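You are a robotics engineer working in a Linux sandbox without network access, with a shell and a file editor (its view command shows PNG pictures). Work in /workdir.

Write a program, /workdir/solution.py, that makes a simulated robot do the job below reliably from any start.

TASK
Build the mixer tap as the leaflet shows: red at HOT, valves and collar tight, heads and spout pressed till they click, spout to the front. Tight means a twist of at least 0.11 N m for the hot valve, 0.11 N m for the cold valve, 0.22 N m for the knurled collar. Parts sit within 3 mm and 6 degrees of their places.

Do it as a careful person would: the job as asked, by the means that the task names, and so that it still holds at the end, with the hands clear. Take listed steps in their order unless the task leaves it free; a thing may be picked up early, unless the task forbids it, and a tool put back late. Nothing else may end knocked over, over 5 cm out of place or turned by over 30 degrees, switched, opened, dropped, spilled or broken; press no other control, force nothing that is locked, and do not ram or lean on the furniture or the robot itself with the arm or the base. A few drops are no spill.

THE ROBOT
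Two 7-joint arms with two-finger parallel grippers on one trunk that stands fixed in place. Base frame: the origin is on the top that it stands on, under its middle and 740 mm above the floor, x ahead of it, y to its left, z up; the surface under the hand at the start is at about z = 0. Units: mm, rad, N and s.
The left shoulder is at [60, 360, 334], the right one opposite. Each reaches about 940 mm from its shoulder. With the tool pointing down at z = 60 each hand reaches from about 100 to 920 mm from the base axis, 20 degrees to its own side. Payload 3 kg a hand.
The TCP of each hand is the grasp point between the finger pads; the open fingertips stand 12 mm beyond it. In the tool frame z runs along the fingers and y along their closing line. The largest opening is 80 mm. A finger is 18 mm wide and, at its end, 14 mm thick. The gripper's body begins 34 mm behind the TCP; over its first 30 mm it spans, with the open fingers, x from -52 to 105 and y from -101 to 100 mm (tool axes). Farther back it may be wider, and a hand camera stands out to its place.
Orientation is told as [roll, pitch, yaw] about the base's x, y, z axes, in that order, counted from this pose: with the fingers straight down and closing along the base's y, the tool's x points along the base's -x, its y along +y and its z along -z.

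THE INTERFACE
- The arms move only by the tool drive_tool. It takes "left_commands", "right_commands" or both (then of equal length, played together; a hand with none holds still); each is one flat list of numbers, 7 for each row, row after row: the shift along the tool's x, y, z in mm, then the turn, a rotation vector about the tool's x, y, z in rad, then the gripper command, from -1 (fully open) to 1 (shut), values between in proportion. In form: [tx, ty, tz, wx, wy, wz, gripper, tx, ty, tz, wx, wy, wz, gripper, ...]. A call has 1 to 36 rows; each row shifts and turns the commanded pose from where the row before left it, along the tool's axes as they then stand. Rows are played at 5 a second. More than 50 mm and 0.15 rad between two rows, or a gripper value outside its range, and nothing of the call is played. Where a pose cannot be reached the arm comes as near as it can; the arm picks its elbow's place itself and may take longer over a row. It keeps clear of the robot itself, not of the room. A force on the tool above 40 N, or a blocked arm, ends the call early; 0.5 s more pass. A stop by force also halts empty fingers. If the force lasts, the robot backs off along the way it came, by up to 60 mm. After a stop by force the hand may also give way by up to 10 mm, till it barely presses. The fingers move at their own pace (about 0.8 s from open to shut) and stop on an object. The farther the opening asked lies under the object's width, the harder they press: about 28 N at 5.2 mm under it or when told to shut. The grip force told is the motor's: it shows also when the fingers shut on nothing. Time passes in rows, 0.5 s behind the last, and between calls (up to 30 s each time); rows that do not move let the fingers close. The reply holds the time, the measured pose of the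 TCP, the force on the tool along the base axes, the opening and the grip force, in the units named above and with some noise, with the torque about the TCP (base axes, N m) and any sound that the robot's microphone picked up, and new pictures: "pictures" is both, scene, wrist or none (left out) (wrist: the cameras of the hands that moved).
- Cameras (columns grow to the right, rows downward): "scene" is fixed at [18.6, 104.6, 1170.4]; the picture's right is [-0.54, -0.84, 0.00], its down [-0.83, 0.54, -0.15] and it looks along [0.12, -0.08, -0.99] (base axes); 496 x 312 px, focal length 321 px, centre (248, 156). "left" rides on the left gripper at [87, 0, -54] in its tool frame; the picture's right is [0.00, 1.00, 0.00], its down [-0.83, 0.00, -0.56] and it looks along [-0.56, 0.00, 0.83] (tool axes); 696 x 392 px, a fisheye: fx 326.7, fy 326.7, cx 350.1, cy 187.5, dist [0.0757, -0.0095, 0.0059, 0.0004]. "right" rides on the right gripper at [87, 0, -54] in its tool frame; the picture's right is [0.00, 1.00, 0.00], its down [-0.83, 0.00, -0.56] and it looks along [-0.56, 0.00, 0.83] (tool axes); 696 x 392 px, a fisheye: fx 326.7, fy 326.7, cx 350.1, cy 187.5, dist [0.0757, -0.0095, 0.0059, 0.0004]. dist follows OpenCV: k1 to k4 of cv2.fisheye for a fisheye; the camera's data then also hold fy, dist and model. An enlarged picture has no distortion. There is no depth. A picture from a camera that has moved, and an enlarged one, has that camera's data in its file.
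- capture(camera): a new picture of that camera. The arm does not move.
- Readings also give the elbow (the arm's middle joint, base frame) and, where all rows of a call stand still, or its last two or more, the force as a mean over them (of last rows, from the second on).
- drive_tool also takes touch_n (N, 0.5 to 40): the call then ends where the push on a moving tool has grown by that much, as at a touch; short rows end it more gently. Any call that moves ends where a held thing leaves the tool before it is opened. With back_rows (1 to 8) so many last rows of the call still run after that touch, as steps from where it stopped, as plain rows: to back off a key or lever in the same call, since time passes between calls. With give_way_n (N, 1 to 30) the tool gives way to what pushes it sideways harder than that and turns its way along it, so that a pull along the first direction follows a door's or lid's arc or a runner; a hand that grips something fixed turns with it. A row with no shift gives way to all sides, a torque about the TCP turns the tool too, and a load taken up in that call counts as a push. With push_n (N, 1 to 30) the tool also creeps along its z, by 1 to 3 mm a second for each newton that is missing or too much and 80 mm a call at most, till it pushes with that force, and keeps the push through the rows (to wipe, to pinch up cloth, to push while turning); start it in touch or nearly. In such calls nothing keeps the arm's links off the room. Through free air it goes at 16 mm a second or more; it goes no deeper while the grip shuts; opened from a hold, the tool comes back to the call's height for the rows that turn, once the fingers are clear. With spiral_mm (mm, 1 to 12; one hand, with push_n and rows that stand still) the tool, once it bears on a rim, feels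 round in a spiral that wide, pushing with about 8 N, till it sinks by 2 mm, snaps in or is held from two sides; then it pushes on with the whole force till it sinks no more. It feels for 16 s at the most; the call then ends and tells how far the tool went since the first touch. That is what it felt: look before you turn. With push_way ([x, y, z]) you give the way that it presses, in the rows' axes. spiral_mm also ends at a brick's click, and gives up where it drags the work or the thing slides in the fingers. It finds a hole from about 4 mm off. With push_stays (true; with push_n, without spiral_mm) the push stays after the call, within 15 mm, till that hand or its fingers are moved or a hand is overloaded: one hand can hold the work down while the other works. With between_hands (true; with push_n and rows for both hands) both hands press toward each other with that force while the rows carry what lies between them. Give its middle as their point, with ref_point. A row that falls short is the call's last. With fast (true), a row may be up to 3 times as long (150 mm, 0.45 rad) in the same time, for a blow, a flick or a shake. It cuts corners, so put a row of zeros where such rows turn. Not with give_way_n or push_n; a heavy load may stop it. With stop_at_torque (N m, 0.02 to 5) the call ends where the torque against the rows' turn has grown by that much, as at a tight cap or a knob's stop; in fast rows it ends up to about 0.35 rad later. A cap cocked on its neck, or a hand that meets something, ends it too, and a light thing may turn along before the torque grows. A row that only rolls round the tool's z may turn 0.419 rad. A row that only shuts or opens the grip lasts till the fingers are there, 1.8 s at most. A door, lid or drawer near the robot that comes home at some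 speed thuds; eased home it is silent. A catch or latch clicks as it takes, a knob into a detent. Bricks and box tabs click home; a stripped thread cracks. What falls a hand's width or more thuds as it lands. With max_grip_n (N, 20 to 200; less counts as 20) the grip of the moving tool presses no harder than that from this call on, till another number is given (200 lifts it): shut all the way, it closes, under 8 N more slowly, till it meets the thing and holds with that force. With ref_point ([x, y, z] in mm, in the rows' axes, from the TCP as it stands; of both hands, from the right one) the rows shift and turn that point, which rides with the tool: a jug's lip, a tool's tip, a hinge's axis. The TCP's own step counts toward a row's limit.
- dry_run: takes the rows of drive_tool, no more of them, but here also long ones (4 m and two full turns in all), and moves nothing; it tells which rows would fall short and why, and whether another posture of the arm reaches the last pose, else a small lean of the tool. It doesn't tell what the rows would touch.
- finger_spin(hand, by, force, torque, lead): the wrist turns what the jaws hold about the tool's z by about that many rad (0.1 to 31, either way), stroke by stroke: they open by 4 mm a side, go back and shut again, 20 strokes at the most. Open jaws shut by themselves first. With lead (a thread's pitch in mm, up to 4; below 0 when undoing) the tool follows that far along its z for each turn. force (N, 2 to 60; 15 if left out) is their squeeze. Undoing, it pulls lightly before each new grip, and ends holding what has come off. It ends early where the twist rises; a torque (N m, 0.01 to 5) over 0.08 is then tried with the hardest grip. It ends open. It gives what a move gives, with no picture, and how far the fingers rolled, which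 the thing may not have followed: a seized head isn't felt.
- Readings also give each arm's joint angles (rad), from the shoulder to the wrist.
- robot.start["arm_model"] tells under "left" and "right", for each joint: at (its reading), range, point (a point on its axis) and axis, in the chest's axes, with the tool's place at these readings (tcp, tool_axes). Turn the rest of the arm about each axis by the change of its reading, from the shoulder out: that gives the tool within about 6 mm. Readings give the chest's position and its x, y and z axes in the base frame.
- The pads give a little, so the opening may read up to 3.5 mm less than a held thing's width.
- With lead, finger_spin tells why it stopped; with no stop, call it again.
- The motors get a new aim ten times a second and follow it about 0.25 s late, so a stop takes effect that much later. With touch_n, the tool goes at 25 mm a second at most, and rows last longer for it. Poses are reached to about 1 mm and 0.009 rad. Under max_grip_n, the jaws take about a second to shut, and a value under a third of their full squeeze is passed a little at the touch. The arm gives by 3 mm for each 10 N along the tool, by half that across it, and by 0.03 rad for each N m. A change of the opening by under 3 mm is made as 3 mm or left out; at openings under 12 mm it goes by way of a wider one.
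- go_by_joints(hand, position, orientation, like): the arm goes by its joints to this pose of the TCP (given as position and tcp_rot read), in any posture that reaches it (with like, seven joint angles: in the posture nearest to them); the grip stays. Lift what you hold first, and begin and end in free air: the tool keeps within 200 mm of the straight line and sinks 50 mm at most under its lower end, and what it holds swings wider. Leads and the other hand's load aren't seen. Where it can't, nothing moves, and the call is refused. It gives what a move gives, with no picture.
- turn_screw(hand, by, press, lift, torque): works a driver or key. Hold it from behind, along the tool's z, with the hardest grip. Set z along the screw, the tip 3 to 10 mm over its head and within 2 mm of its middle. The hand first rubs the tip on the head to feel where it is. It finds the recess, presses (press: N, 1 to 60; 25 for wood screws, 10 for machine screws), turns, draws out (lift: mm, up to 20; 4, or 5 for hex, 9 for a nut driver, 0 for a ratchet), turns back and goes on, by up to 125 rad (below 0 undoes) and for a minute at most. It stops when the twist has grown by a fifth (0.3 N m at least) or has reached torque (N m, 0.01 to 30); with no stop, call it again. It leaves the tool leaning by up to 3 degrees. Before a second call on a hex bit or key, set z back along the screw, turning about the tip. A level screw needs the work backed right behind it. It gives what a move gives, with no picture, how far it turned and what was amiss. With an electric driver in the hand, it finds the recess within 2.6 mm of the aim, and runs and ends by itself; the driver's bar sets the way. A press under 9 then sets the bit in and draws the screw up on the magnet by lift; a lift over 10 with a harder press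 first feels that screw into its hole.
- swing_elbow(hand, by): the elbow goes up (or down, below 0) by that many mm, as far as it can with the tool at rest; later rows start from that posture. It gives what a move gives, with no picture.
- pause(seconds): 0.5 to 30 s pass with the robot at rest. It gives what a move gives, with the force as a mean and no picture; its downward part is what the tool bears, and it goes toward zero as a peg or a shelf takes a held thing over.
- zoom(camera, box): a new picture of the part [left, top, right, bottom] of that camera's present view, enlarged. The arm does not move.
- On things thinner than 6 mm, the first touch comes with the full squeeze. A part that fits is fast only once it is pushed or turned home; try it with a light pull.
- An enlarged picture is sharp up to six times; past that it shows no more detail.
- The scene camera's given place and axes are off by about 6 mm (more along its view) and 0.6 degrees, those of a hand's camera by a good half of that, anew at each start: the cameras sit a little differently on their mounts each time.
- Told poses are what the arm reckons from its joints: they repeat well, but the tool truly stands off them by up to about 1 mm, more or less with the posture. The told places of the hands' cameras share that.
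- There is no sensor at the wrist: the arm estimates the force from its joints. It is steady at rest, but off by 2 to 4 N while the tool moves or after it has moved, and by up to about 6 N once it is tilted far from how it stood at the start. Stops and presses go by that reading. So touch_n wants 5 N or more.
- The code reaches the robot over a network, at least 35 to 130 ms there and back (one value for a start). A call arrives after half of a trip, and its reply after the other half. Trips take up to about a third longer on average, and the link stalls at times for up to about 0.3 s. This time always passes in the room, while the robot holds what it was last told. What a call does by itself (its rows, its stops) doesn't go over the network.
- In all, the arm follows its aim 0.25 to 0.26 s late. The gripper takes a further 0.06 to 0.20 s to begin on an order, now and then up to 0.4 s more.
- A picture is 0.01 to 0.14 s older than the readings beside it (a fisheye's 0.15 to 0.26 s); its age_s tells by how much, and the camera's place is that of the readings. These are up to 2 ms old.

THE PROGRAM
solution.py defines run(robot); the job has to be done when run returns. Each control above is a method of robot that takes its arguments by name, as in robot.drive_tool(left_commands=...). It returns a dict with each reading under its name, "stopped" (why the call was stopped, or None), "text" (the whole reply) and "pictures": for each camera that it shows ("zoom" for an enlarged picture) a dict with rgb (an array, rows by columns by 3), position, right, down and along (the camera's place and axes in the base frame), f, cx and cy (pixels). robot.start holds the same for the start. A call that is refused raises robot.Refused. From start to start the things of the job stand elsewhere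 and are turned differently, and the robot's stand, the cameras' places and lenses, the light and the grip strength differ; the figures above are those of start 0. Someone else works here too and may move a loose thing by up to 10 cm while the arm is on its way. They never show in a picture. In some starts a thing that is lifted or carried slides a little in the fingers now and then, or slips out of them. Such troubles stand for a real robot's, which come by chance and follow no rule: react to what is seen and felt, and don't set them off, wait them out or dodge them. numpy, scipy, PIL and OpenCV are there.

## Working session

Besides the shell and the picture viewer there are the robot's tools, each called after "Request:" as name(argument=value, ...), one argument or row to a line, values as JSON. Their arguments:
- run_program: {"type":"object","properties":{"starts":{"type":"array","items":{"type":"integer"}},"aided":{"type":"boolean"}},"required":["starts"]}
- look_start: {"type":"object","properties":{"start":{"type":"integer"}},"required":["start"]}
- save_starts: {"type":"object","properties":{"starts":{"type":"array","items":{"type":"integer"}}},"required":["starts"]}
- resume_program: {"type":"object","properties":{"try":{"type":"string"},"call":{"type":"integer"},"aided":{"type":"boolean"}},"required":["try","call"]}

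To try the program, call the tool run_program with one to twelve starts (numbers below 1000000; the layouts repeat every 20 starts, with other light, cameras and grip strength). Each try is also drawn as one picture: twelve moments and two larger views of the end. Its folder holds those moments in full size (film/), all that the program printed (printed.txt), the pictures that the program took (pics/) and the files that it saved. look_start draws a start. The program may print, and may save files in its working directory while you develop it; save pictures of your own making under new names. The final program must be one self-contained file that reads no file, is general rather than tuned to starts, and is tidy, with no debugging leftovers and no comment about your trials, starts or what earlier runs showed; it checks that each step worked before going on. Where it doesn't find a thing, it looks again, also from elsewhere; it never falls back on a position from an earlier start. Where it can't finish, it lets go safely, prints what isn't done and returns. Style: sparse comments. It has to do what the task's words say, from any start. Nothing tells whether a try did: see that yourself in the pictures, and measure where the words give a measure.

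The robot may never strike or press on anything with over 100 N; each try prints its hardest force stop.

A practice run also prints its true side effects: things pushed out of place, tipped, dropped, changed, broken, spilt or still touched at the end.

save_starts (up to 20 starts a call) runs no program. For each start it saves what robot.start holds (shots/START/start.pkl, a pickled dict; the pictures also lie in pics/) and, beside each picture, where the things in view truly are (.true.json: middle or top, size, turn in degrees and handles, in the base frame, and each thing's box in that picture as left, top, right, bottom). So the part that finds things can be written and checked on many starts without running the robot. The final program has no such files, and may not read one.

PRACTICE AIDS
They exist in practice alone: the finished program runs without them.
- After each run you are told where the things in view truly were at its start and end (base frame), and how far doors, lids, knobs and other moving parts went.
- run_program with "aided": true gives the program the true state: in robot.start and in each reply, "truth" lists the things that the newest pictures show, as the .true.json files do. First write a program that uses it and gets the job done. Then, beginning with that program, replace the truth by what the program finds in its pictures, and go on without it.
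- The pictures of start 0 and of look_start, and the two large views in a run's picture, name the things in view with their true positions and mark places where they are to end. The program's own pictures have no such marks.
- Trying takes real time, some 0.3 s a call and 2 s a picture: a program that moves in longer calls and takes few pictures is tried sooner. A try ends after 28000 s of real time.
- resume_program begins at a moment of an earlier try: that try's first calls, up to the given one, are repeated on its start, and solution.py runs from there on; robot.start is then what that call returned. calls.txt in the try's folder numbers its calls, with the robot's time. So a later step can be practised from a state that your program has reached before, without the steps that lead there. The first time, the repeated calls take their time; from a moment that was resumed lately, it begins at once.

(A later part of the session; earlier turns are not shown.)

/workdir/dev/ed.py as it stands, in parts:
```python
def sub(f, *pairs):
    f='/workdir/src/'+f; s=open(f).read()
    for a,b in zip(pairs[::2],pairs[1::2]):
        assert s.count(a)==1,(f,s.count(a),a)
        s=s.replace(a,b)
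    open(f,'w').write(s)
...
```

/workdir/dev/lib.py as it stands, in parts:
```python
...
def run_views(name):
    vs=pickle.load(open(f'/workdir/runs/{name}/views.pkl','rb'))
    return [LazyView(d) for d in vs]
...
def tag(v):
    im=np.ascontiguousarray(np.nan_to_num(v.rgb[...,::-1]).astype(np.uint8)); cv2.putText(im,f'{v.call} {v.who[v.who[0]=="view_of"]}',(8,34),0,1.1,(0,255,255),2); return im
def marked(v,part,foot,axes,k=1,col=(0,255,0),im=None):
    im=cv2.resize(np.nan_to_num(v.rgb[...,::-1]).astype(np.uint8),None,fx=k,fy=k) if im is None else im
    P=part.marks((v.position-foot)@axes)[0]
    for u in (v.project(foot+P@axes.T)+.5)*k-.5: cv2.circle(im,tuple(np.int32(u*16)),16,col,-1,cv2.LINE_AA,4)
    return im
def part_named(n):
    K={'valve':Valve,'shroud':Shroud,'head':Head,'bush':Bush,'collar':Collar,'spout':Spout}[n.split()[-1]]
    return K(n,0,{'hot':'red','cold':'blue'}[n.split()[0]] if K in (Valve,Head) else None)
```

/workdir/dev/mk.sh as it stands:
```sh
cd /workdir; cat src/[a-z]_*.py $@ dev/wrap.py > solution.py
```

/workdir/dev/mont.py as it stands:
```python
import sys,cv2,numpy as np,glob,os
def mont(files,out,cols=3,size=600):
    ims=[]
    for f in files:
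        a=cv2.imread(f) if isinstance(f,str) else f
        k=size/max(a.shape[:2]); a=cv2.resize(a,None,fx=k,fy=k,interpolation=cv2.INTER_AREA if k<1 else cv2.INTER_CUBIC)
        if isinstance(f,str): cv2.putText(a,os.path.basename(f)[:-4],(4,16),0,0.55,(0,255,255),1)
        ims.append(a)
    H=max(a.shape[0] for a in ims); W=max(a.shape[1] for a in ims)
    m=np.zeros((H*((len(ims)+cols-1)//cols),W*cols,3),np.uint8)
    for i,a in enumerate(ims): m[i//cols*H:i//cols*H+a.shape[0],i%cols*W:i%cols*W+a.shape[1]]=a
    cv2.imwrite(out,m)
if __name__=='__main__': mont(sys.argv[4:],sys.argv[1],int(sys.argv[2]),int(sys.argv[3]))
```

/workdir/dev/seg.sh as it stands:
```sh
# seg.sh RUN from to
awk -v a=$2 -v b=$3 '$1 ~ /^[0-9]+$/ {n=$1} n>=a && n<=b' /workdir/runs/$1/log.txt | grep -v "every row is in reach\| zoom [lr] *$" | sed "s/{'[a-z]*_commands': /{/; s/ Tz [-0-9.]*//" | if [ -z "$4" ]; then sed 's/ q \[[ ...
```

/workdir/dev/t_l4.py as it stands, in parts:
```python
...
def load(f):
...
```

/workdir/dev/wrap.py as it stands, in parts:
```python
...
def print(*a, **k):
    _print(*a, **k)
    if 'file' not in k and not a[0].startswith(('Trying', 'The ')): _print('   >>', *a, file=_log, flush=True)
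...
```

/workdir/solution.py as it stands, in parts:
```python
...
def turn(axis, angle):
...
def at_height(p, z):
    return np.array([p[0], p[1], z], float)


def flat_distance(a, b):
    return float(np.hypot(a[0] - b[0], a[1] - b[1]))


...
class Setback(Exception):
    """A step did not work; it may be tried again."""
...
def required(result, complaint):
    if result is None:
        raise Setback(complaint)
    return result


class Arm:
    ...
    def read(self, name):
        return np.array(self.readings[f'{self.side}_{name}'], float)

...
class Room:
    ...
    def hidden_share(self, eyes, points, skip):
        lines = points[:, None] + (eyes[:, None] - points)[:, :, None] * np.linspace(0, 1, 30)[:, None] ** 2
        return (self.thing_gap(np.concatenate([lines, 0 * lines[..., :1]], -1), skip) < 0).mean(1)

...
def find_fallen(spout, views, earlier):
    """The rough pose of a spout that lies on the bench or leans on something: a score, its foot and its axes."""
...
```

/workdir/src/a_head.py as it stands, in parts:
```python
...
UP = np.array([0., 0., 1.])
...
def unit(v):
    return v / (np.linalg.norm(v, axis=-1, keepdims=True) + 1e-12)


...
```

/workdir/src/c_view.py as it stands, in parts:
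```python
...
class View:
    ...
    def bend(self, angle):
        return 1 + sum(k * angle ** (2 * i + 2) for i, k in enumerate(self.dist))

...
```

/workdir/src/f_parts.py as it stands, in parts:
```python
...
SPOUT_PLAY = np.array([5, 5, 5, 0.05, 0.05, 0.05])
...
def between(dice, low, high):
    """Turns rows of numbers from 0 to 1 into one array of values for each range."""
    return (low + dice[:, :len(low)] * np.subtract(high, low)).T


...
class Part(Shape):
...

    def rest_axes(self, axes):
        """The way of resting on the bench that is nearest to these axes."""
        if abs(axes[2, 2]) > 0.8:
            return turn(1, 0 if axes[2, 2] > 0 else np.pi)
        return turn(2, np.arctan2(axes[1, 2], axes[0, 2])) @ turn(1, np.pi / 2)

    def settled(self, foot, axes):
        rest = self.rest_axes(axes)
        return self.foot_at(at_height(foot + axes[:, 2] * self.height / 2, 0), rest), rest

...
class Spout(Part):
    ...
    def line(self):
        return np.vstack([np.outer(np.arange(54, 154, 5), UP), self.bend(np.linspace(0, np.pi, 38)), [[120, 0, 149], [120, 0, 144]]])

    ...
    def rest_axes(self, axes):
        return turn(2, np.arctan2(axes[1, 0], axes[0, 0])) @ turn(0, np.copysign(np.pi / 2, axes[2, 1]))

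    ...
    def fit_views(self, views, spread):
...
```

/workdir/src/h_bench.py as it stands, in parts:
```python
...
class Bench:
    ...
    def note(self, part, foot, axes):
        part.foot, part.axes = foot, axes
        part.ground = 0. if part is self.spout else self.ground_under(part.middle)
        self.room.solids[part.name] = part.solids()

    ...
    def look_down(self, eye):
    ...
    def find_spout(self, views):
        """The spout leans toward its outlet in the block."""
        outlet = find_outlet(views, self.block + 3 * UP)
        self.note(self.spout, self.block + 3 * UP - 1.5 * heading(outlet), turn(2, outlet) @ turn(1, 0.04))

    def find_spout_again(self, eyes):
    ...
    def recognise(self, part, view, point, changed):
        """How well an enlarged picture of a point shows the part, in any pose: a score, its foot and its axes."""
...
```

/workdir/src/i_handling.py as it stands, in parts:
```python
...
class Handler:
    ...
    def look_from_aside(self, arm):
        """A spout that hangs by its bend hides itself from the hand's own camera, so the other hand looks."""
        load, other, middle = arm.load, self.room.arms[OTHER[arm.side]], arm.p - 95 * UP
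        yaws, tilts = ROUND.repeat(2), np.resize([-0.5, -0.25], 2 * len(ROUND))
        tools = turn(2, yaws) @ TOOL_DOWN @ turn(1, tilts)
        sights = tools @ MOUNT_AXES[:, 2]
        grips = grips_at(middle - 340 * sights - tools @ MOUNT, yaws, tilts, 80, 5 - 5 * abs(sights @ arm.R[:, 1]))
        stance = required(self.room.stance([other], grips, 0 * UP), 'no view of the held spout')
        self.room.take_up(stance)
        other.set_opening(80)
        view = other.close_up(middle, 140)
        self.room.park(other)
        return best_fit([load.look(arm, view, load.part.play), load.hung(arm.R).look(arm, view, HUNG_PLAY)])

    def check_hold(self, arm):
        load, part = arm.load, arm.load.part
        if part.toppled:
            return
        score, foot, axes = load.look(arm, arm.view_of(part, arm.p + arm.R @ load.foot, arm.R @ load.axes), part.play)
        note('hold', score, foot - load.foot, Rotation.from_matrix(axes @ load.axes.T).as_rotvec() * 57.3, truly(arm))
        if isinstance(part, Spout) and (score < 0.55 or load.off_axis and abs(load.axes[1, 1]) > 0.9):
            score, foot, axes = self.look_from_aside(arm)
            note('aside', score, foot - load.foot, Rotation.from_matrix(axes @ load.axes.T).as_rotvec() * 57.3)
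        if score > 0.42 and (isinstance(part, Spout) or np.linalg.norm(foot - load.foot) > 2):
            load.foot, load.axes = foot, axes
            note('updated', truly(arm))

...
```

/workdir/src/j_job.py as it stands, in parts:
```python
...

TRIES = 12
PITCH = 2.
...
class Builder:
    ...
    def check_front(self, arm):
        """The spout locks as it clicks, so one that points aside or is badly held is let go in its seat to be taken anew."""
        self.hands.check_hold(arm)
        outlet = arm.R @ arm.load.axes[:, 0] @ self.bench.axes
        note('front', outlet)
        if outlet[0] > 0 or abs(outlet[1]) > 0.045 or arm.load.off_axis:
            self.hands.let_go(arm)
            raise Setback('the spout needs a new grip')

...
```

```bash
cd /workdir; cat src/h_bench.py; grep -h -E "# (closer|fallen)" runs/0[3-9]*/log.txt | cut -c1-70 | awk '{printf "%s %s | ", $2, $3} END{print ""}'
```

```text
# ---------------------------------------------------------------- knowing the bench

OUTLOOKS = [[(x, side * y, z) for side in (1, -1) for y in ys] for x, ys, z in (
    (290, (110, 330, 540), 520), (210, (10, 190, 520), 480), (380, (30, 230, 450), 480))]
FAR_OUTLOOKS = [(x, y, 520) for x in (500, 620) for y in (-500, -300, 0, 300, 500)]
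HOT, MIDDLE, COLD = 90, 0, -90
SEATS = {HOT: Seat(101, 14.25), MIDDLE: Seat(111, 16), COLD: Seat(101, 14.25)}
Sighting = namedtuple('Sighting', 'score kind foot axes')


class Bench:
    """Where the tap, its holders and the loose parts are."""

    def __init__(self, room, parts):
        self.room, self.loose = room, list(parts)
        self.spout = next(part for part in parts if isinstance(part, Spout))
        self.centre = self.axes = self.block = self.bare = None
        self.first_views, self.doubted = {}, []
        for valve in (part for part in parts if isinstance(part, Valve)):
            valve.lookalikes = [part for part in parts if part.kind == (Head, valve.colour)]

    def seat(self, along):
        return self.centre + self.axes[:, 1] * along

    def note(self, part, foot, axes):
        part.foot, part.axes = foot, axes
        part.ground = 0. if part is self.spout else self.ground_under(part.middle)
        self.room.solids[part.name] = part.solids()

    def forget(self, part):
        if self.room.solids.pop(part.name, None):
            self.doubted.append(part.middle)

    def ground_under(self, point):
        boxes = [box for name in ('deck', 'rack', 'block') for box in self.room.solids.get(name, [])]
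        return max([box.half[2] for box in boxes if 5 < box.half[2] < point[2] and box.distance(at_height(point, 0)) < 0], default=0.)

    def ground_behind(self, view, point):
        levels = PLATE_TOP, DECK_TOP, BLOCK_TOP, RACK_TOP, 0.
        return next(z for z in levels if self.ground_under(view.on_level(view.project(point), z + 12)) == z)

    def look_down(self, eye):
        arm = self.room.arms['left' if eye[1] > 0 else 'right']
        stance = self.room.stance([arm], grips_at(np.add(eye, [40., 0, -90]), 0, 0.6, 80), 0 * UP)
        if stance is None:
            return arm, None
        self.room.take_up(stance)
        arm.set_opening(80)
        return arm, without_hand(arm.picture())

    @staticmethod
    def matched(parts, sightings, least):
        """The best sighting of each part that has one."""
        found = {}
        for sighting in sorted(sightings, key=lambda s: -s.score):
            takers = [part for part in parts if part.kind == sighting.kind and part not in found]
            if takers and sighting.score > least and all(flat_distance(sighting.foot, s.foot) > 18 for s in found.values()):
                found[takers[0]] = sighting
        return found

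    def inspect(self, arm, view, parts, sightings):
        """Adds to the sightings what enlarged pictures of the view's likely spots show."""
        known = [part.middle for part in self.loose if part not in parts and part.foot is not None]
        for colour, point in likely_spots(view):
            sure = self.matched(parts, sightings, 0.72)
            kinds = {part.kind: part for part in parts if part.colour == colour and part not in sure}
            if kinds and all(flat_distance(point, spot) > 18 for spot in known + [s.foot for s in sure.values()]):
                close = arm.close_up(point, 50)
                score, foot, axes, kind = best_fit((*part.identify(close, close.project(point)), kind) for kind, part in kinds.items())
                if score > 0.5:
                    sightings.append(Sighting(score - flat_distance(foot, view.position) / 2000, kind, foot, axes))

    def search(self, parts, rounds):
        """Looks for parts from one round of outlooks after another; yields the views so far and what is still missing."""
        views, sightings = [], []
        for outlooks in rounds:
            for eye in outlooks:
                arm, view = self.look_down(eye)
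                if view is not None:
                    views.append(view)
                    self.first_views[eye] = view
                    self.inspect(arm, view, parts, sightings)
            found = self.matched(parts, sightings, 0)
            for part, sighting in found.items():
                self.note(part, sighting.foot, sighting.axes)
            yield views, [part for part in parts if part not in found]

    def find_spout(self, views):
        """The spout leans toward its outlet in the block."""
        outlet = find_outlet(views, self.block + 3 * UP)
        self.note(self.spout, self.block + 3 * UP - 1.5 * heading(outlet), turn(2, outlet) @ turn(1, 0.04))

    def find_spout_again(self, eyes):
        views = [required(self.look_down(eye)[1], 'no view of the bench') for eye in eyes]
        score, foot, axes = find_fallen(self.spout, views, list(map(self.first_views.get, eyes, views)))
        note('fallen', score, foot, axes[2])
        if score < 0.62 or axes[2, 2] > 0.9:
            seated = flat_distance(self.spout.foot, self.centre) < 10
            return self.note(self.spout, self.centre + self.spout.rest * UP, self.spout.axes) if seated else self.find_spout(views)
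        self.note(self.spout, foot, axes)
        over = at_height(foot + axes @ self.spout.line().mean(0), 330)
        views = [self.look_down(over + [-30, y, 0])[1] for y in (-130, 0, 130)]
        if any(views):
            _, foot, axes = self.spout.fit_views(list(filter(None, views)), SPOUT_PLAY)
            note('closer', _, foot, axes[2])
        flat = abs(axes[2, 1]) > 0.993 and foot[2] < 25
        return self.note(self.spout, *(self.spout.settled(foot, axes) if flat else (foot, axes)))

    def recognise(self, part, view, point, changed):
        """How well an enlarged picture of a point shows the part, in any pose: a score, its foot and its axes."""
        rivals = {other.kind: copy(other) for other in self.loose if other is not self.spout}
        own, ground = rivals.pop(part.kind), self.ground_behind(view, point)
        for _ in range(2):
            for each in (own, *rivals.values()):
                each.ground = ground
            point = view.on_level(view.project(point), ground + 15)
            score, own.foot, own.axes = own.locate(view, point)
            ground = self.ground_behind(view, (own.foot + 2 * own.middle) / 3)
            if ground == own.ground:
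                break
        core = np.array([[*own.middle, 7.]])
        gap = min(self.room.thing_gap(core, ['leaflet']), self.room.thing_gap(core) + 10, solid_gap(core, MAST + COLUMNS))
        if score < 0.5 or gap < 0:
            return 0., own.foot, own.axes
        for rival in rivals.values():
            rival_score, rival.foot, rival.axes = rival.locate(view, point)
            if rival_score > score and rival.stands and flat_distance(rival.middle, own.middle) < (rival.width + own.width) / 2 - 4:
                return 0., own.foot, own.axes
        note('seen', point, score, own.foot, own.axes[:, 2], changed)
        doubts = sum(flat_distance(own.middle, spot) < 12 for spot in self.doubted)
        return score - 0.15 * np.sqrt(doubts) - 0.2 * (own.toppled and not changed), own.foot, own.axes

    def candidates(self, part, view, earlier, last, reach):
        """Spots of a view where the part may be, the nearest to its last place first, and whether each has changed."""
        spots = [(spot, earlier is not view) for spot in new_spots(view, earlier)]
        spots += [(spot, False) for colour, spot in likely_spots(view) if colour == part.colour and flat_distance(spot, last) < reach]
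        spots = [pair for pair in spots if not self.room.hidden_share(view.position[None], pair[0][None], ['deck']).any()]
        return sorted(spots, key=lambda pair: flat_distance(pair[0], last))[:10]

    def find_again(self, part):
        """Looks for a part that fell or was moved, first near to where it was last known."""
        last = self.centre if part.foot is None else part.foot
        eyes = sorted(sum(OUTLOOKS, FAR_OUTLOOKS), key=lambda eye: flat_distance(eye, last) + 300 * (eye not in OUTLOOKS[0]))
        if part is self.spout:
            return self.find_spout_again([eye for eye in eyes if eye in OUTLOOKS[0]][:3])
        best = 0., None, None
        for count, eye in enumerate(eyes):
            arm, view = self.look_down(eye)
            if view is None:
                continue
            for spot, changed in self.candidates(part, view, self.first_views.get(eye, view), last, 30 if count < 2 else np.inf):
                if best[0] < 0.72:
                    best = best_fit([best, self.recognise(part, arm.close_up(spot, 50), spot, changed)])
            if best[0] > max(0.72 - 0.1 * count, 0.55):
                break
        if best[0] < 0.25:
            raise Lost(f'the {part.name} was not found')
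        self.note(part, *best[1:])

    def find_fittings(self, views):
        score, centre, angle = find_tap(views)
        if score < 0.55:
            return False
        clear = GRID[..., 0] < centre[0] + 220
        rack = find_holder(views, (25, 57.5), RACK_TOP, clear)
        block = find_holder(views, (30, 30), BLOCK_TOP, clear & (np.linalg.norm(GRID - rack[1], axis=-1) > 90))
        leaflet = find_leaflet(views, centre)
        if min(rack[0], block[0], leaflet[0]) < 0.35:
            return False
        self.set_fittings((centre, angle), rack[1:], block[1:], leaflet[1:])
        self.bare = blur(abs(agreed(views, greyness, 0, 1)), 15) < 0.2
        self.find_spout(views)
        return True

    def set_fittings(self, tap, rack, block, leaflet):
        def box(place, half_x, half_y, top):
            return Solid(place[0], [half_x, half_y, top], turn(2, place[1]))

        self.centre, self.axes, self.block = tap[0], turn(2, tap[1]), block[0]
        self.room.set_walls(self.centre)
        self.room.solids.pop('unseen', None)
        slope = turn(2, leaflet[1]) @ turn(1, -1.07)
        self.room.solids.update(
            deck=[box(tap, 66, 161, DECK_TOP), box(tap, 30, 120, PLATE_TOP), box(tap, 11, 179, 3)],
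            seats=[Solid(self.seat(along), [radius, top], barrel=True) for along, radius, top in
                   ((HOT, 15, 102), (MIDDLE, 17, 112), (COLD, 15, 102))],
            rack=[box(rack, 26, 59, RACK_TOP), box(rack, 11, 77, 3)],
            block=[box(block, 31, 31, BLOCK_TOP), box(block, 11, 49, 3)],
            leaflet=[Solid(leaflet[0] + slope @ [152, 0, -30], [158, 222, 36], slope)])

    def measure_seat(self, along):
        """A seat's axis, from close above it."""
        seat, spot, tools = SEATS[along], self.seat(along), turn(2, ROUND[::2]) @ TOOL_DOWN @ turn(1, 0.45)
        for away in (150, 175, 200):
            grips = grips_at(spot + (seat.top + away) * UP - tools @ MOUNT, ROUND[::2], 0.45, 80)
            stance = required(self.room.stance(self.room.arms.values(), grips, 0 * UP), 'no hand gets over the tap')
            self.room.take_up(stance)
            view = stance.arm.close_up(spot + seat.top * UP, 30)
            score, found, _ = seat.trace(view, lambda x: (x, np.eye(3)), spot, [4, 4, 3], 8, (LIGHT,))
            note('seat', score, found, found - spot)
            if score > 0.55:
                return at_height(found, 0)
            self.room.failed.append(stance)
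        raise Setback('a seat of the tap was not found')

    def measure_seats(self):
        hot, middle, cold = map(self.measure_seat, SEATS)
        if abs(flat_distance(hot, cold) - (HOT - COLD)) > 4 or flat_distance(middle, (hot + cold) / 2) > 3:
            raise Setback("the tap's seats were not made out")
        self.centre, self.axes = (hot + middle + cold) / 3, turn(2, np.arctan2(cold[0] - hot[0], hot[1] - cold[1]))

    def survey(self):
        for views, missing in self.search([part for part in self.loose if part is not self.spout], OUTLOOKS):
            if (self.centre is not None or self.find_fittings(views)) and not missing:
                break
        if self.centre is None:
            raise Setback('the tap and its holders were not found')
fallen 1.0 | closer 0.43 | fallen 0.99 | closer 0.42 | fallen 0.85 | closer 0.33 | fallen 0.72 | closer 0.57 | fallen 0.74 | closer 0.21 | fallen 0.77 | closer 0.26 | fallen 0.72 | closer 0.26 | fallen 0.66 | fallen 0.58 | fallen 0.7 | closer 0.27 | fallen 0.69 | closer 0.24 | 
```

```bash
cd /workdir/dev; cat > t_stem.py <<'E'
from lib import *
sp=part_named('spout')
def clear(eye,foot,axes):
    eye=(eye-foot)@axes; sight=unit(eye-45*UP); off=sp.bend(np.linspace(0.5,np.pi,30))-45*UP
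    return np.linalg.norm(np.cross(off,sight),axis=1).min()
for f in sorted(glob.glob('/workdir/runs/0[4-9][0-9]_*/views.pkl')):
    name=f.split('/')[-2]
    if int(name[:3])<45: continue
    try: vs=[v for v in run_views(name) if v.load and v.load[0]=='spout' and 'check_hold' in v.who]
    except Exception as e: continue
    r=[f"{clear(v.position,v.tool_p+v.tool_R@v.load[1],v.tool_R@v.load[2]):.0f}/{-v.load[1]@v.load[2][:,2]:.0f}" for v in vs]
    if r and any(abs(float(x.split('/')[0])-float(r[0].split('/')[0]))>3 for x in r) or name.endswith(('60','116')): print(name,*r[:12])
E
python t_stem.py
```

```text
046_start36 20/146 2/215 1/219 20/146 19/146 19/145
047_start54 18/146 12/157 12/157
047_start60 16/146 16/145
048_start60 17/145 19/145 17/145 16/145
049_start60
050_start60 17/146 17/145 17/145
060_start116 17/146 18/145 18/145
060_start118 20/146 11/160 12/165 12/165 12/166
060_start121 16/146 21/147 21/147
```

```bash
cd /workdir; grep -n -B4 -A2 "at 60 N" runs/060_start118/log.txt | sed -e "s/{'[a-z]*_commands'/{/" -e 's/ drive / /' -e 's/; the commanded pose.*//' | cut -c1-280; echo; grep -n -B7 "no free way" runs/060_start116/log.txt | sed -e 's/ drive / /' | cut -c1-250
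```

```text
1100-1056 jump<travel<take_up go_by r  1648.2 [587.4, -161.8, 244.2] [0.002, 0.587, -0.002] F [1.3, -2.1, 10.7] Tz -0.38 w 79.4 q [0.29 0.49 0.01 1.58 0.16 1.64 0.26]
1101-1057 set_opening<look_down<find_spout_again r  1649.2 [587.4, -161.7, 244.1] [0.0, 0.585, -0.003] F [1.3, -2.4, 11.3] Tz -0.3 w 79.4 q [0.29 0.48 0.01 1.58 0.16 1.63 0.27]
1102-1059 picture<look_down<find_spout_again captu r 
1103-1060 jump<travel<take_up go_by r  1651.4 [591.3, -133.3, 273.7] [0.014, 0.545, 0.009] F [-2.7, 1.2, 1.6] Tz -0.12 w 79.4 q [ 0.35  0.47 -0.01  1.53  0.19  1.66  0.3 ]
1104:1061 jump<travel<take_up go_by r  1652.6 [591.4, -70.5, 254.4] [0.005, 0.57, -0.004] F [0.3, 0.6, 4.0] Tz -0.14 w 79.4 q [ 0.44  0.59 -0.04  1.4   0.24  1.69  0.38] stopped (right hand): the force on the tool passed its limit at 60 N (the readings are from after the stop)
1105-   # SETBACK the right arm was stopped on its way
1106-   # ===== spout None

454-   # short [0.34 0.8  0.2 ]
455-475 set_opening<let_go<insert r  706.2 [275.3, 10.9, 120.4] [0.003, -0.003, -2.874] F [-0.2, 0.2, 1.1] Tz 0.12 w 55.6 q [ 1.12  0.08 -0.07  2.63  0.01  0.43 -2.37]
456-476 line<withdraw<let_go r  709.5 [274.6, 8.8, 227.9] [0.003, -0.002, -2.874] F [-1.0, 2.3, -0.9] Tz -0.11 w 55.6 q [ 1.1  -0.2  -0.05  2.59 -0.02  0.75 -2.35]
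457-478 close_up<view_of<done zoom r 
458-   # DONE cold shroud [275.13  10.73  82.2 ] ([275.0, 11.0, 104.0], -50.0, 0, [82.0, 125.0])
459-   # ===== hot head -1.03
460-479 set_opening<come_over<take r  712.8 [274.5, 8.8, 227.6] [0.003, -0.003, -2.874] F [-0.9, 2.4, -0.8] Tz -0.12 w 55.6 q [ 1.1  -0.2  -0.05  2.59 -0.02  0.75 -2.35]
461:   # SETBACK no free way for the right arm
--
476-493 line<descend<take r {'right_commands': 3, 'touch_n': 10} 764.8 [358.1, -239.8, 18.9] [-0.002, 0.004, -0.911] F [-2.6, 1.6, 1.0] Tz 0.01 w 55.6 q [ 0.66  0.52 -0.44  2.44 -2.39 -0.32 -2.69]
477-494 settle<descend<take r  765.6 [358.2, -241.1, 18.9] [-0.002, 0.004, -0.913] F [-2.2, 1.2, 0.5] Tz 0.05 w 55.6 q [ 0.66  0.51 -0.44  2.44 -2.39 -0.32 -2.69]
478-495 set_opening<take<fetch r  767.5 [358.0, -241.0, 18.8] [-0.002, -0.005, -0.914] F [-0.1, 0.1, 0.1] Tz 0.0 w 42.3 q [ 0.67  0.51 -0.45  2.44 -2.39 -0.31 -2.68]
479-496 line<reach<lift r {'right_commands': 5, 'touch_n': 20} 769.0 [357.6, -240.5, 37.1] [-0.002, -0.005, -0.914] F [-2.1, 1.2, -1.6] Tz 0.08 w 42.3 q [ 0.76  0.48 -0.53  2.45 -2.44 -0.35 -2.62]
480-497 line<withdraw<take r  770.8 [357.6, -241.2, 83.6] [0.0, -0.003, -0.914] F [-0.7, -0.4, -1.1] Tz 0.01 w 42.3 q [ 0.95  0.38 -0.7   2.45 -2.58 -0.46 -2.46]
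481-499 close_up<view_of<check_hold zoom r 
482-   # hold 0.75 [-0.18 -0.04 -0.09] [ 0.04 -0.   -0.27] TRUE off [-0.3  0.4 -0.4] tilt 0 vs 0
483:   # SETBACK no free way for the right arm
```

```bash
cd /workdir/dev; python - <<'E'
from ed import *
sub('f_parts.py','''    def rest_axes(self, axes):
        return turn(2, np.arctan2(axes[1, 0], axes[0, 0])) @ turn(0, np.copysign(np.pi / 2, axes[2, 1]))
''','''    def rest_axes(self, axes):
        return turn(2, np.arctan2(axes[1, 0], axes[0, 0])) @ turn(0, np.copysign(np.pi / 2, axes[2, 1]))

    @staticmethod
    def hides_stem(foot, axes):
        """Whether a hold lies in the bend, so that the hand's camera cannot see past it."""
        return -foot @ axes[:, 2] > 153 and abs(axes[1, 1]) > 0.3
''')
sub('i_handling.py','''(score < 0.55 or load.off_axis and abs(load.axes[1, 1]) > 0.9):''','''(score < 0.55 or part.hides_stem(foot, axes) or part.hides_stem(load.foot, load.axes)):''')
sub('i_handling.py','''"""A spout that hangs by its bend hides itself from the hand's own camera, so the other hand looks."""''','''"""How the held spout sits in the fingers, as the other hand's camera sees it."""''')
sub('j_job.py','''        self.hands.check_hold(arm)
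        outlet =''','''        self.hands.check_hold(arm)
        note('off seat', flat_distance(arm.p + arm.R @ arm.load.foot, self.bench.centre))
        if flat_distance(arm.p + arm.R @ arm.load.foot, self.bench.centre) > 7:
            raise Setback('the spout missed its seat')
        outlet =''')
sub('j_job.py','TRIES = 12','TRIES = 18')
between('h_bench.py','    def find_spout_again(self, eyes):','    def recognise(','''    def find_spout_again(self, eyes):
        spout, views = self.spout, [required(self.look_down(eye)[1], 'no view of the bench') for eye in eyes]
        seated, upright = flat_distance(spout.foot, self.centre) < 10, spout.axes
        score, foot, axes = find_fallen(spout, views, list(map(self.first_views.get, eyes, views)))
        hidden = self.room.hidden_share(np.array([view.position for view in views]), foot + spout.line() @ axes.T, [spout.name])
        note('fallen', score, foot, axes[2], hidden)
        if score > 0.62 and axes[2, 2] < 0.9 and hidden.min() < 0.5 and self.confirm_fallen(foot, axes):
            return
        if seated:
            self.note(spout, self.centre + spout.rest * UP, upright)
        else:
            self.find_spout(views)

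    def confirm_fallen(self, foot, axes):
        """Measures the fallen spout from nearby, and tells whether it is really there."""
        self.note(self.spout, foot, axes)
        over = at_height(foot + axes @ self.spout.line().mean(0), 330)
        views = list(filter(None, (self.look_down(over + [-30, y, 0])[1] for y in (-130, 0, 130))))
        score, foot, axes = self.spout.fit_views(views, SPOUT_PLAY) if views else (1., foot, axes)
        note('closer', score, foot, axes[2])
        flat = abs(axes[2, 1]) > 0.993 and foot[2] < 25
        self.note(self.spout, *(self.spout.settled(foot, axes) if flat else (foot, axes)))
        return score > 0.28

''')
E
cat ed.py; sed -n '/def find_spout_again/,/def recognise/p' ../src/h_bench.py | tail -6; ls; cd ..; sh dev/mk.sh; python -c "import ast;ast.parse(open('solution.py').read())"
```

```text
def sub(f, *pairs):
    f='/workdir/src/'+f; s=open(f).read()
    for a,b in zip(pairs[::2],pairs[1::2]):
        assert s.count(a)==1,(f,s.count(a),a)
        s=s.replace(a,b)
    open(f,'w').write(s)
def between(f,a,b,new):
    f='/workdir/src/'+f; s=open(f).read(); assert s.count(a)==1,(f,s.count(a),a)
    i=s.index(a); j=s.index(b,i+1) if b else len(s)
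    open(f,'w').write(s[:i]+new+s[j:])
        note('closer', score, foot, axes[2])
        flat = abs(axes[2, 1]) > 0.993 and foot[2] < 25
        self.note(self.spout, *(self.spout.settled(foot, axes) if flat else (foot, axes)))
        return score > 0.28

    def recognise(self, part, view, point, changed):
ba.pkl
ba.py
base.py
e1.py
e2.py
e3.py
e4.py
e5.py
ed.py
exp_lib.py
fake.py
final.sh
fing.py
guard.py
holds.py
kin.py
lg.py
lg.sh
lib.py
meas.py
mk.sh
mkres.sh
mont.py
notes.py
probe.py
res.py
s1.py
seg.sh
segs.npy
show.py
sm.py
sp_holds.py
t_chg.py
t_chg2.py
t_d3.py
t_de.py
t_drag.py
t_drag2.py
t_drop0.py
t_fall.py
t_hold.py
t_ident.py
t_l3.py
t_l4.py
t_leaf.py
t_lean.py
t_lean2.py
t_look.py
t_mount.py
t_ms.py
t_neg.py
t_plan.py
t_prof.py
t_pull.py
t_push.py
t_rec.py
t_ref.py
t_seat.py
t_shape.py
t_shape2.py
t_sp.py
t_sp118.py
t_sph.py
t_sph2.py
t_stem.py
t_surv.py
t_top.py
t_way.py
t_ways.py
t_why.py
twist.py
wrap.py
x1.py
x2.py
x3.py
x4.py
x5.py
x6.py
x7.py
x8.py
```

```bash
cd /workdir; cat dev/mkres.sh dev/res.py dev/mk.sh dev/final.sh
```

```text
# mkres.sh RUN CALL : build a solution that resumes from state_CALL.pkl
cd /workdir; python -c "print('STATE =',open('runs/$1/state_$2.pkl','rb').read())" > tmp/state.py; sh dev/mk.sh tmp/state.py dev/res.py $3

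def _resumed_build(self):
    import pickle
    st = pickle.loads(STATE)
    parts = {p.name: p for p in self.undone}
    for n, (f, a) in st['parts'].items(): parts[n].foot, parts[n].axes = f, a
    for arm in self.arms: arm.mount, arm.mount_axes = st['mounts'][arm.side]
    self.room.solids = {k: [Solid(*s) for s in v] for k, v in st['solids'].items()}
    b = self.bench; b.centre, b.axes, b.block = st['bench']; b.bare = np.kron(st['bare'], np.ones((20, 20), bool))[:GRID.shape[0], :GRID.shape[1]]
    b.loose = [parts[n] for n in st['loose']]; self.undone = [parts[n] for n in st['undone']]
    for part in list(self.undone): self.persist(self.fit, part)
Builder.build = _resumed_build
_init = Builder.__init__
def _resumed_init(self, robot):
    robot.start['pictures'] = {s: robot.robot.capture(camera=s)['pictures'][s] for s in OTHER}; robot.n += 2
    _init(self, robot)
Builder.__init__ = _resumed_init
cd /workdir; cat src/[a-z]_*.py $@ dev/wrap.py > solution.py
cd /workdir; cat src/[a-z]_*.py | grep -v -E "^\s*(note|done)\(" > solution.py; python -m py_compile solution.py; rm -rf __pycache__
```

```bash
cd /workdir; sh dev/mkres.sh 060_start118 875
```

```text
(no output)
```

Request:
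resume_program(
  try="060_start118",
  call=875,
  aided=true,
)

```text
start 118: the program ran to its end; ended at 2195 s after 469 calls; force stops 1, the hardest at 41 N; side effects: none; picture: runs/061_start118/film.png
truly, at the start (base frame, mm): valve shroud middle [200.0, -1.0, 22.0], turned -100.0 degrees; valve shroud middle [69.0, 141.0, 22.0], turned -74.0 degrees; spout bush middle [378.0, 151.0, 13.0], turned 1.0 degrees; hot valve middle [232.0, 161.0, 11.0], turned -95.0 degrees; hot tap head middle [326.0, -527.0, 16.0], turned -71.0 degrees; cold valve middle [315.0, 63.0, 33.0], turned -90.0 degrees; cold tap head middle [249.0, -539.0, 16.0], turned -105.0 degrees; knurled collar middle [200.0, -450.0, 10.0], turned -61.0 degrees; swan neck spout middle [317.0, -450.0, 115.0], turned -90.0 degrees; leaflet middle [570.0, -207.0, 133.0], turned -104.0 degrees
truly, at the end (base frame, mm): valve shroud middle [275.0, -111.0, 104.0], turned -116.0 degrees; valve shroud middle [276.0, -289.0, 104.0], turned 75.0 degrees; spout bush middle [275.0, -200.0, 103.0], turned -17.0 degrees; hot tap head middle [275.0, -110.0, 143.0], turned -69.0 degrees; cold tap head middle [275.0, -290.0, 143.0], turned -30.0 degrees; knurled collar middle [275.0, -200.0, 109.0], turned 77.0 degrees; swan neck spout middle [249.0, -470.0, 13.0], turned -61.0 degrees
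Trying again: the spout did not go home.
Trying again: the spout did not go home.
Trying again: the spout does not go back to its place.
Trying again: the spout did not go home.
Trying again: the spout did not go home.
Trying again: the spout does not go back to its place.
Trying again: the spout did not go home.
Trying again: the spout did not go home.
Trying again: the spout is not where it was.
Trying again: the spout is not where it was.
Trying again: the spout is not where it was.
Trying again: the spout is not where it was.
Trying again: the spout is not where it was.
Trying again: the spout is not where it was.
Trying again: the spout is not where it was.
Trying again: the spout is not where it was.
Trying again: the spout is not where it was.
Stopped: the spout is not where it was. Not fitted: spout.
```

```bash
cd /workdir; grep -v -E "jump<|rest<|enlarged<|settle<|in_reach|picture<|set_opening<look" runs/061_start118/log.txt | sed -e 's/ q \[[^]]*\]//' -e "s/{'[a-z]*_commands'/{/" -e 's/ drive / /' -e 's/; the commanded pose.*//' -e 's/stopped in row/stop/' -e 's/the force on the tool//' -e "s/'push_way': \[[^]]*\]//" | cut -c1-210 | head -75; grep -n -E "SETBACK|fallen|closer|heard" runs/061_start118/log.txt | sed -e 's/ drive.*heard/ heard/' | cut -c1-140 | sed -n 1,30p
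```

```text
   # ===== spout -0.21
3 set_opening<come_over<take r  1307.7 [391.8, -359.7, 738.7] [-0.105, -0.098, 0.808] F [-2.2, 0.8, -1.2] Tz -0.17 w 43.8
   # look spout 0.9 [ 379.61 -450.75    3.  ] [ 0.12 -4.82  0.  ] [-1.   -0.   -0.03] [-0.03  0.01  1.  ]
   # look spout 0.92 [ 379.59 -450.68    3.  ] [-0.03  0.07  0.  ] [-1.   -0.   -0.03] [-0.03  0.    1.  ]
10 line<reach<descend r  1317.1 [420.0, -352.4, 195.2] [-0.038, 0.684, 1.03] F [-1.4, 1.1, 1.1] Tz -0.3 w 43.8
12 line<descend<take r {: 24, 'touch_n': 10} 1322.5 [373.9, -449.4, 149.9] [-0.038, 0.684, 1.03] F [-3.9, 1.2, 0.7] Tz 0.11 w 43.8
14 set_opening<take<fetch r  1324.6 [374.8, -449.6, 148.8] [-0.045, 0.694, 1.016] F [-2.2, 2.3, 0.9] Tz 0.04 w 22.0
15 line<ease_out<lift r  1325.3 [375.5, -449.4, 148.7] [-0.04, 0.698, 1.019] F [-5.1, 1.7, 1.7] Tz 0.0 w 22.0
16 line<ease_out<lift r {: 21, 'touch_n': 18, 'give_way_n': 2} 1329.1 [380.9, -450.4, 174.9] [-0.091, 0.684, 0.93] F [-0.5, 0.6, 3.0] Tz -0.24 w 21.7 stop 17 (right hand):  changed by as much as was asked
17 line<ease_out<lift r  1329.8 [381.0, -450.4, 174.8] [-0.091, 0.684, 0.932] F [-0.7, 0.6, 4.7] Tz -0.25 w 21.7
18 line<ease_out<lift r  1330.6 [382.1, -450.3, 175.2] [-0.084, 0.688, 0.934] F [-3.1, 1.1, 5.2] Tz -0.29 w 21.7
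19 line<ease_out<lift r {: 7, 'touch_n': 18, 'give_way_n': 2} 1332.1 [381.7, -450.3, 175.2] [-0.099, 0.684, 0.925] F [-3.3, 2.2, -1.5] Tz -0.21 w 21.7 stop 5 (right hand):  changed by as much as was asked
20 line<ease_out<lift r  1332.8 [381.9, -450.2, 175.2] [-0.099, 0.684, 0.925] F [-3.0, 1.5, 2.6] Tz -0.22 w 21.7
21 line<ease_out<lift r  1333.6 [382.1, -450.3, 175.2] [-0.099, 0.684, 0.925] F [-2.7, 8.4, 1.6] Tz -0.28 w 21.7
22 line<ease_out<lift r {: 7, 'touch_n': 18, 'give_way_n': 2} 1335.5 [382.4, -449.0, 187.7] [-0.122, 0.711, 0.903] F [-1.0, -0.3, -1.4] Tz -0.26 w 21.7
23 line<reach<lift r {: 6, 'touch_n': 20} 1337.3 [381.7, -450.0, 208.5] [-0.122, 0.708, 0.902] F [-1.9, 0.6, -2.2] Tz -0.28 w 21.7
24 line<withdraw<take r  1340.6 [419.3, -351.8, 209.3] [-0.122, 0.708, 0.904] F [-2.1, -0.1, -2.5] Tz -0.15 w 21.7
   # hold 0.58 [-21.94  -2.93 -17.9 ] [ -0.41 -11.35   1.01] TRUE off [-5.7  3.5 11.6] tilt 3 vs 5
   # updated TRUE off [6.2 5.  9.8] tilt 3 vs 13
   # hold 0.56 [-1.63  1.44 21.31] [-1.49  3.97 -0.3 ] TRUE off [5.1 5.9 9.8] tilt 11 vs 0
37 close_up<look_from_aside<check_hold zoom l 
   # aside 0.33 [-22.45  -7.39  64.07] [ 36.78   7.06 -33.02]
43 line<reach<descend r  1381.6 [273.9, -197.5, 315.7] [0.012, 0.906, 1.073] F [-3.0, 0.5, -1.1] Tz -0.01 w 21.7
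45 line<descend<lower r {: 9, 'touch_n': 10} 1384.0 [274.7, -197.3, 274.8] [0.012, 0.906, 1.072] F [-1.7, 2.0, -0.7] Tz 0.15 w 21.7
47 line<lower<insert r {: 24, 'touch_n': 6} 1389.0 [274.2, -198.3, 244.1] [0.014, 0.906, 1.073] F [-3.4, 0.7, -0.7] Tz -0.02 w 21.7 stop 18 (right hand):  changed by as much as was asked
   # short [-0.11 -0.57 13.92]
   # hold 0.59 [-10.89  -2.72   5.57] [ 0.48 -1.32  1.58] TRUE off [4.7 5.6 9.6] tilt 11 vs 0
56 close_up<look_from_aside<check_hold zoom l 
   # aside 0.31 [-40.78   3.4   -5.57] [ 51.02   7.66 -44.6 ]
   # off seat 0.61
   # front [-1.  0.  0.]
60 push_down<insert<_resumed_build r {: 10, 'push_n': 30, , 'give_way_n': 3} 1418.2 [275.4, -195.0, 242.6] [0.0, 0.951, 1.068] F [-1.1, 2.1, 25.1] Tz -0.17 w 21.7
61 push_down<insert<_resumed_build r {: 10, 'push_n': 30, , 'give_way_n': 3} 1420.7 [275.8, -195.4, 242.6] [0.005, 0.953, 1.072] F [-2.5, 2.1, 27.8] Tz -0.08 w 21.3
62 push_down<insert<_resumed_build r {: 10, 'push_n': 30, , 'give_way_n': 3} 1423.3 [275.9, -195.7, 242.4] [0.005, 0.955, 1.072] F [-2.4, 1.7, 27.7] Tz -0.09 w 21.3
   # SETBACK the spout did not go home
63 line<withdraw<back_off r  1425.8 [271.7, -199.9, 308.7] [0.0, 0.953, 1.068] F [-2.8, 1.1, -3.5] Tz -0.06 w 21.3
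   # hold 0.64 [ 1.58  0.77 25.27] [ 0.24  4.92 -0.78] TRUE off [5.9 5.6 9.3] tilt 10 vs 0
73 close_up<look_from_aside<check_hold zoom l 
   # aside 0.33 [-23.29  -1.45  63.1 ] [ 28.77   3.81 -31.31]
78 line<reach<descend r  1453.6 [273.8, -198.4, 316.2] [0.014, 0.911, 1.08] F [-3.8, 1.5, -2.3] Tz 0.08 w 21.3
80 line<descend<lower r {: 9, 'touch_n': 10} 1456.0 [275.0, -197.7, 274.3] [0.003, 0.906, 1.063] F [-1.6, 0.4, 0.4] Tz -0.07 w 21.3
84 line<lower<insert r {: 24, 'touch_n': 6} 1462.4 [273.0, -198.2, 243.0] [0.023, 0.909, 1.087] F [-2.6, 1.0, -0.9] Tz 0.05 w 21.3 stop 18 (right hand):  changed by as much as was asked
   # short [-1.31 -0.47 12.82]
   # hold 0.59 [ 0.68  1.04 26.49] [-0.32  5.29 -1.03] TRUE off [5.2 5.4 9.2] tilt 11 vs 1
94 close_up<look_from_aside<check_hold zoom l 
   # aside 0.3 [-21.93  -4.99  64.49] [ 32.81   5.7  -31.12]
   # off seat 2.38
   # front [-1.   -0.    0.01]
98 push_down<insert<_resumed_build r {: 10, 'push_n': 30, , 'give_way_n': 3} 1496.8 [275.5, -195.1, 242.3] [0.026, 0.914, 1.089] F [-1.9, 1.2, 26.7] Tz -0.08 w 21.3
99 push_down<insert<_resumed_build r {: 10, 'push_n': 30, , 'give_way_n': 3} 1499.3 [275.1, -195.4, 242.0] [0.024, 0.909, 1.089] F [-2.6, 1.7, 27.7] Tz 0.11 w 21.3
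100 push_down<insert<_resumed_build r {: 10, 'push_n': 30, , 'give_way_n': 3} 1501.9 [275.1, -195.4, 242.0] [0.024, 0.909, 1.089] F [-2.8, 1.7, 27.7] Tz 0.11 w 21.3
   # SETBACK the spout did not go home
101 line<withdraw<back_off r  1504.4 [272.1, -200.5, 307.2] [0.016, 0.899, 1.082] F [-2.4, 1.8, -2.8] Tz -0.15 w 21.3
   # hold 0.65 [-9.76 -1.37  5.5 ] [-1.97 -2.67  3.32] TRUE off [7.3 5.  8.4] tilt 7 vs 13
112 close_up<look_from_aside<check_hold zoom l 
   # aside 0.26 [-8.82 -6.55 68.25] [ 32.22  13.62 -33.77]
116 line<reach<descend r  1535.5 [419.4, -350.4, 199.1] [-0.044, 0.89, 1.021] F [-1.2, 1.7, -0.7] Tz -0.13 w 21.3
118 line<descend<lower r {: 22, 'touch_n': 10} 1540.5 [374.0, -447.3, 212.3] [-0.038, 0.897, 1.035] F [-3.0, 0.7, -1.5] Tz 0.06 w 21.3
120 line<lower<put_back r {: 31, 'touch_n': 6} 1543.8 [374.4, -447.9, 196.3] [-0.037, 0.899, 1.035] F [-2.5, 0.4, 1.3] Tz -0.02 w 21.3 stop 10 (right hand):  changed by as much as was asked
121 push_down<lower<put_back r {: 10, 'push_n': 10, , 'spiral_mm': 4} 1560.9 [376.0, -450.6, 195.4] [-0.028, 0.89, 1.021] F [-1.0, 2.0, 6.8] Tz -0.13 w 21.7 the right tool went since the first touch: [1.1, -2.9
   # SETBACK the spout does not go back to its place
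122 line<withdraw<back_off r  1564.3 [417.3, -352.1, 195.9] [-0.031, 0.89, 1.018] F [-0.9, 0.9, -2.0] Tz -0.06 w 21.3
   # hold 0.69 [-1.31 -1.72 26.04] [ 0.38  4.58 -0.25] TRUE off [ 7.7  4.4 10.4] tilt 11 vs 0
133 close_up<look_from_aside<check_hold zoom l 
   # aside 0.31 [-17.57  -2.5   65.3 ] [ 30.99   6.67 -31.43]
138 line<reach<descend r  1598.0 [274.3, -197.7, 316.1] [0.011, 0.907, 1.07] F [-3.1, 1.3, -2.5] Tz -0.03 w 21.3
140 line<descend<lower r {: 9, 'touch_n': 10} 1600.4 [274.0, -197.8, 273.8] [0.019, 0.906, 1.086] F [-0.4, 0.9, -1.7] Tz -0.03 w 21.3
141 line<lower<insert r {: 23, 'touch_n': 6} 1604.5 [273.5, -196.8, 242.5] [0.012, 0.902, 1.072] F [-2.9, 1.0, -2.6] Tz 0.01 w 21.3 stop 18 (right hand):  changed by as much as was asked
   # short [-0.81  0.93 12.32]
   # hold 0.64 [-1.01  2.4  29.72] [-0.85  5.7  -1.43] TRUE off [ 7.8  4.7 10.4] tilt 11 vs 0
149 close_up<look_from_aside<check_hold zoom l 
   # aside 0.41 [-13.93  10.08  11.91] [ 6.33  0.85 -9.45]
   # off seat 1.05
   # front [-1.  0. -0.]
154 push_down<insert<_resumed_build r {: 10, 'push_n': 30, , 'give_way_n': 3} 1633.7 [276.4, -193.9, 241.4] [0.018, 0.927, 1.077] F [-0.6, 1.2, 27.9] Tz -0.1 w 21.3
69:   # SETBACK the spout did not go home
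112:   # SETBACK the spout did not go home
134:   # SETBACK the spout does not go back to its place
174:   # SETBACK the spout did not go home
214:   # SETBACK the spout did not go home
237:   # SETBACK the spout does not go back to its place
276:   # SETBACK the spout did not go home
317:   # SETBACK the spout did not go home
345:   # SETBACK the spout is not where it was
355:   # fallen 0.3 [ 880.96 -865.91   10.57] [ 0.34 -0.94  0.11] [1. 1. 1.]
361:   # SETBACK the spout is not where it was
372:   # fallen 0.3 [  860.75 -1064.62    17.24] [ 1.   -0.02 -0.04] [1. 1. 1.]
378:   # SETBACK the spout is not where it was
388:   # fallen 0.3 [  900.63 -1095.58    26.28] [ 0.86  0.5  -0.1 ] [1. 1. 1.]
395:   # SETBACK the spout is not where it was
405:   # fallen 0.3 [ 1783.48 -1279.74    76.98] [ 0.43 -0.82 -0.37] [1. 1. 1.]
411:   # SETBACK the spout is not where it was
421:   # fallen 0.3 [  813.81 -1043.27    24.13] [ 0.55  0.83 -0.08] [0.57 0.57 0.63]
429:   # SETBACK the spout is not where it was
440:   # fallen 0.3 [ 1074.92 -1128.31   159.92] [ 0.47  0.39 -0.79] [1. 1. 1.]
446:   # SETBACK the spout is not where it was
457:   # fallen 0.3 [  702.25 -1006.55   115.41] [-0.98  0.15  0.09] [0.68 0.68 0.68]
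463:   # SETBACK the spout is not where it was
473:   # fallen 0.3 [  871.41 -1077.79    13.1 ] [ 0.88  0.47 -0.01] [1. 1. 1.]
480:   # SETBACK the spout is not where it was
490:   # fallen 0.3 [ 753.29 -964.37  181.62] [-0.81  0.4  -0.44] [0.92 0.92 0.92]
496:   # SETBACK the spout is not where it was
```

```bash
cd /workdir/dev; cat > t_sp118.py <<'E'
from lib import *
al=run_views('061_start118')
print([(v.call,v.who[:2]) for v in al][:14])
sp=part_named('spout'); ims=[]; own=None
for v in al[:9]:
    if v.load: own=v
    if own is None: ims.append(tag(v)); continue
    ims.append(marked(v,sp,own.tool_p+own.tool_R@own.load[1],own.tool_R@own.load[2],1))
mont(ims[:6],'/workdir/tmp/a.png',3,520)
E
python t_sp118.py | cut -c1-400
```

```text
[(9, ['view_of', 'look_closely']), (26, ['view_of', 'check_hold']), (30, ['view_of', 'check_hold']), (37, ['look_from_aside', 'check_hold']), (49, ['view_of', 'check_hold']), (56, ['look_from_aside', 'check_hold']), (66, ['view_of', 'check_hold']), (73, ['look_from_aside', 'check_hold']), (86, ['view_of', 'check_hold']), (94, ['look_from_aside', 'check_hold']), (106, ['view_of', 'check_hold']), (1
```

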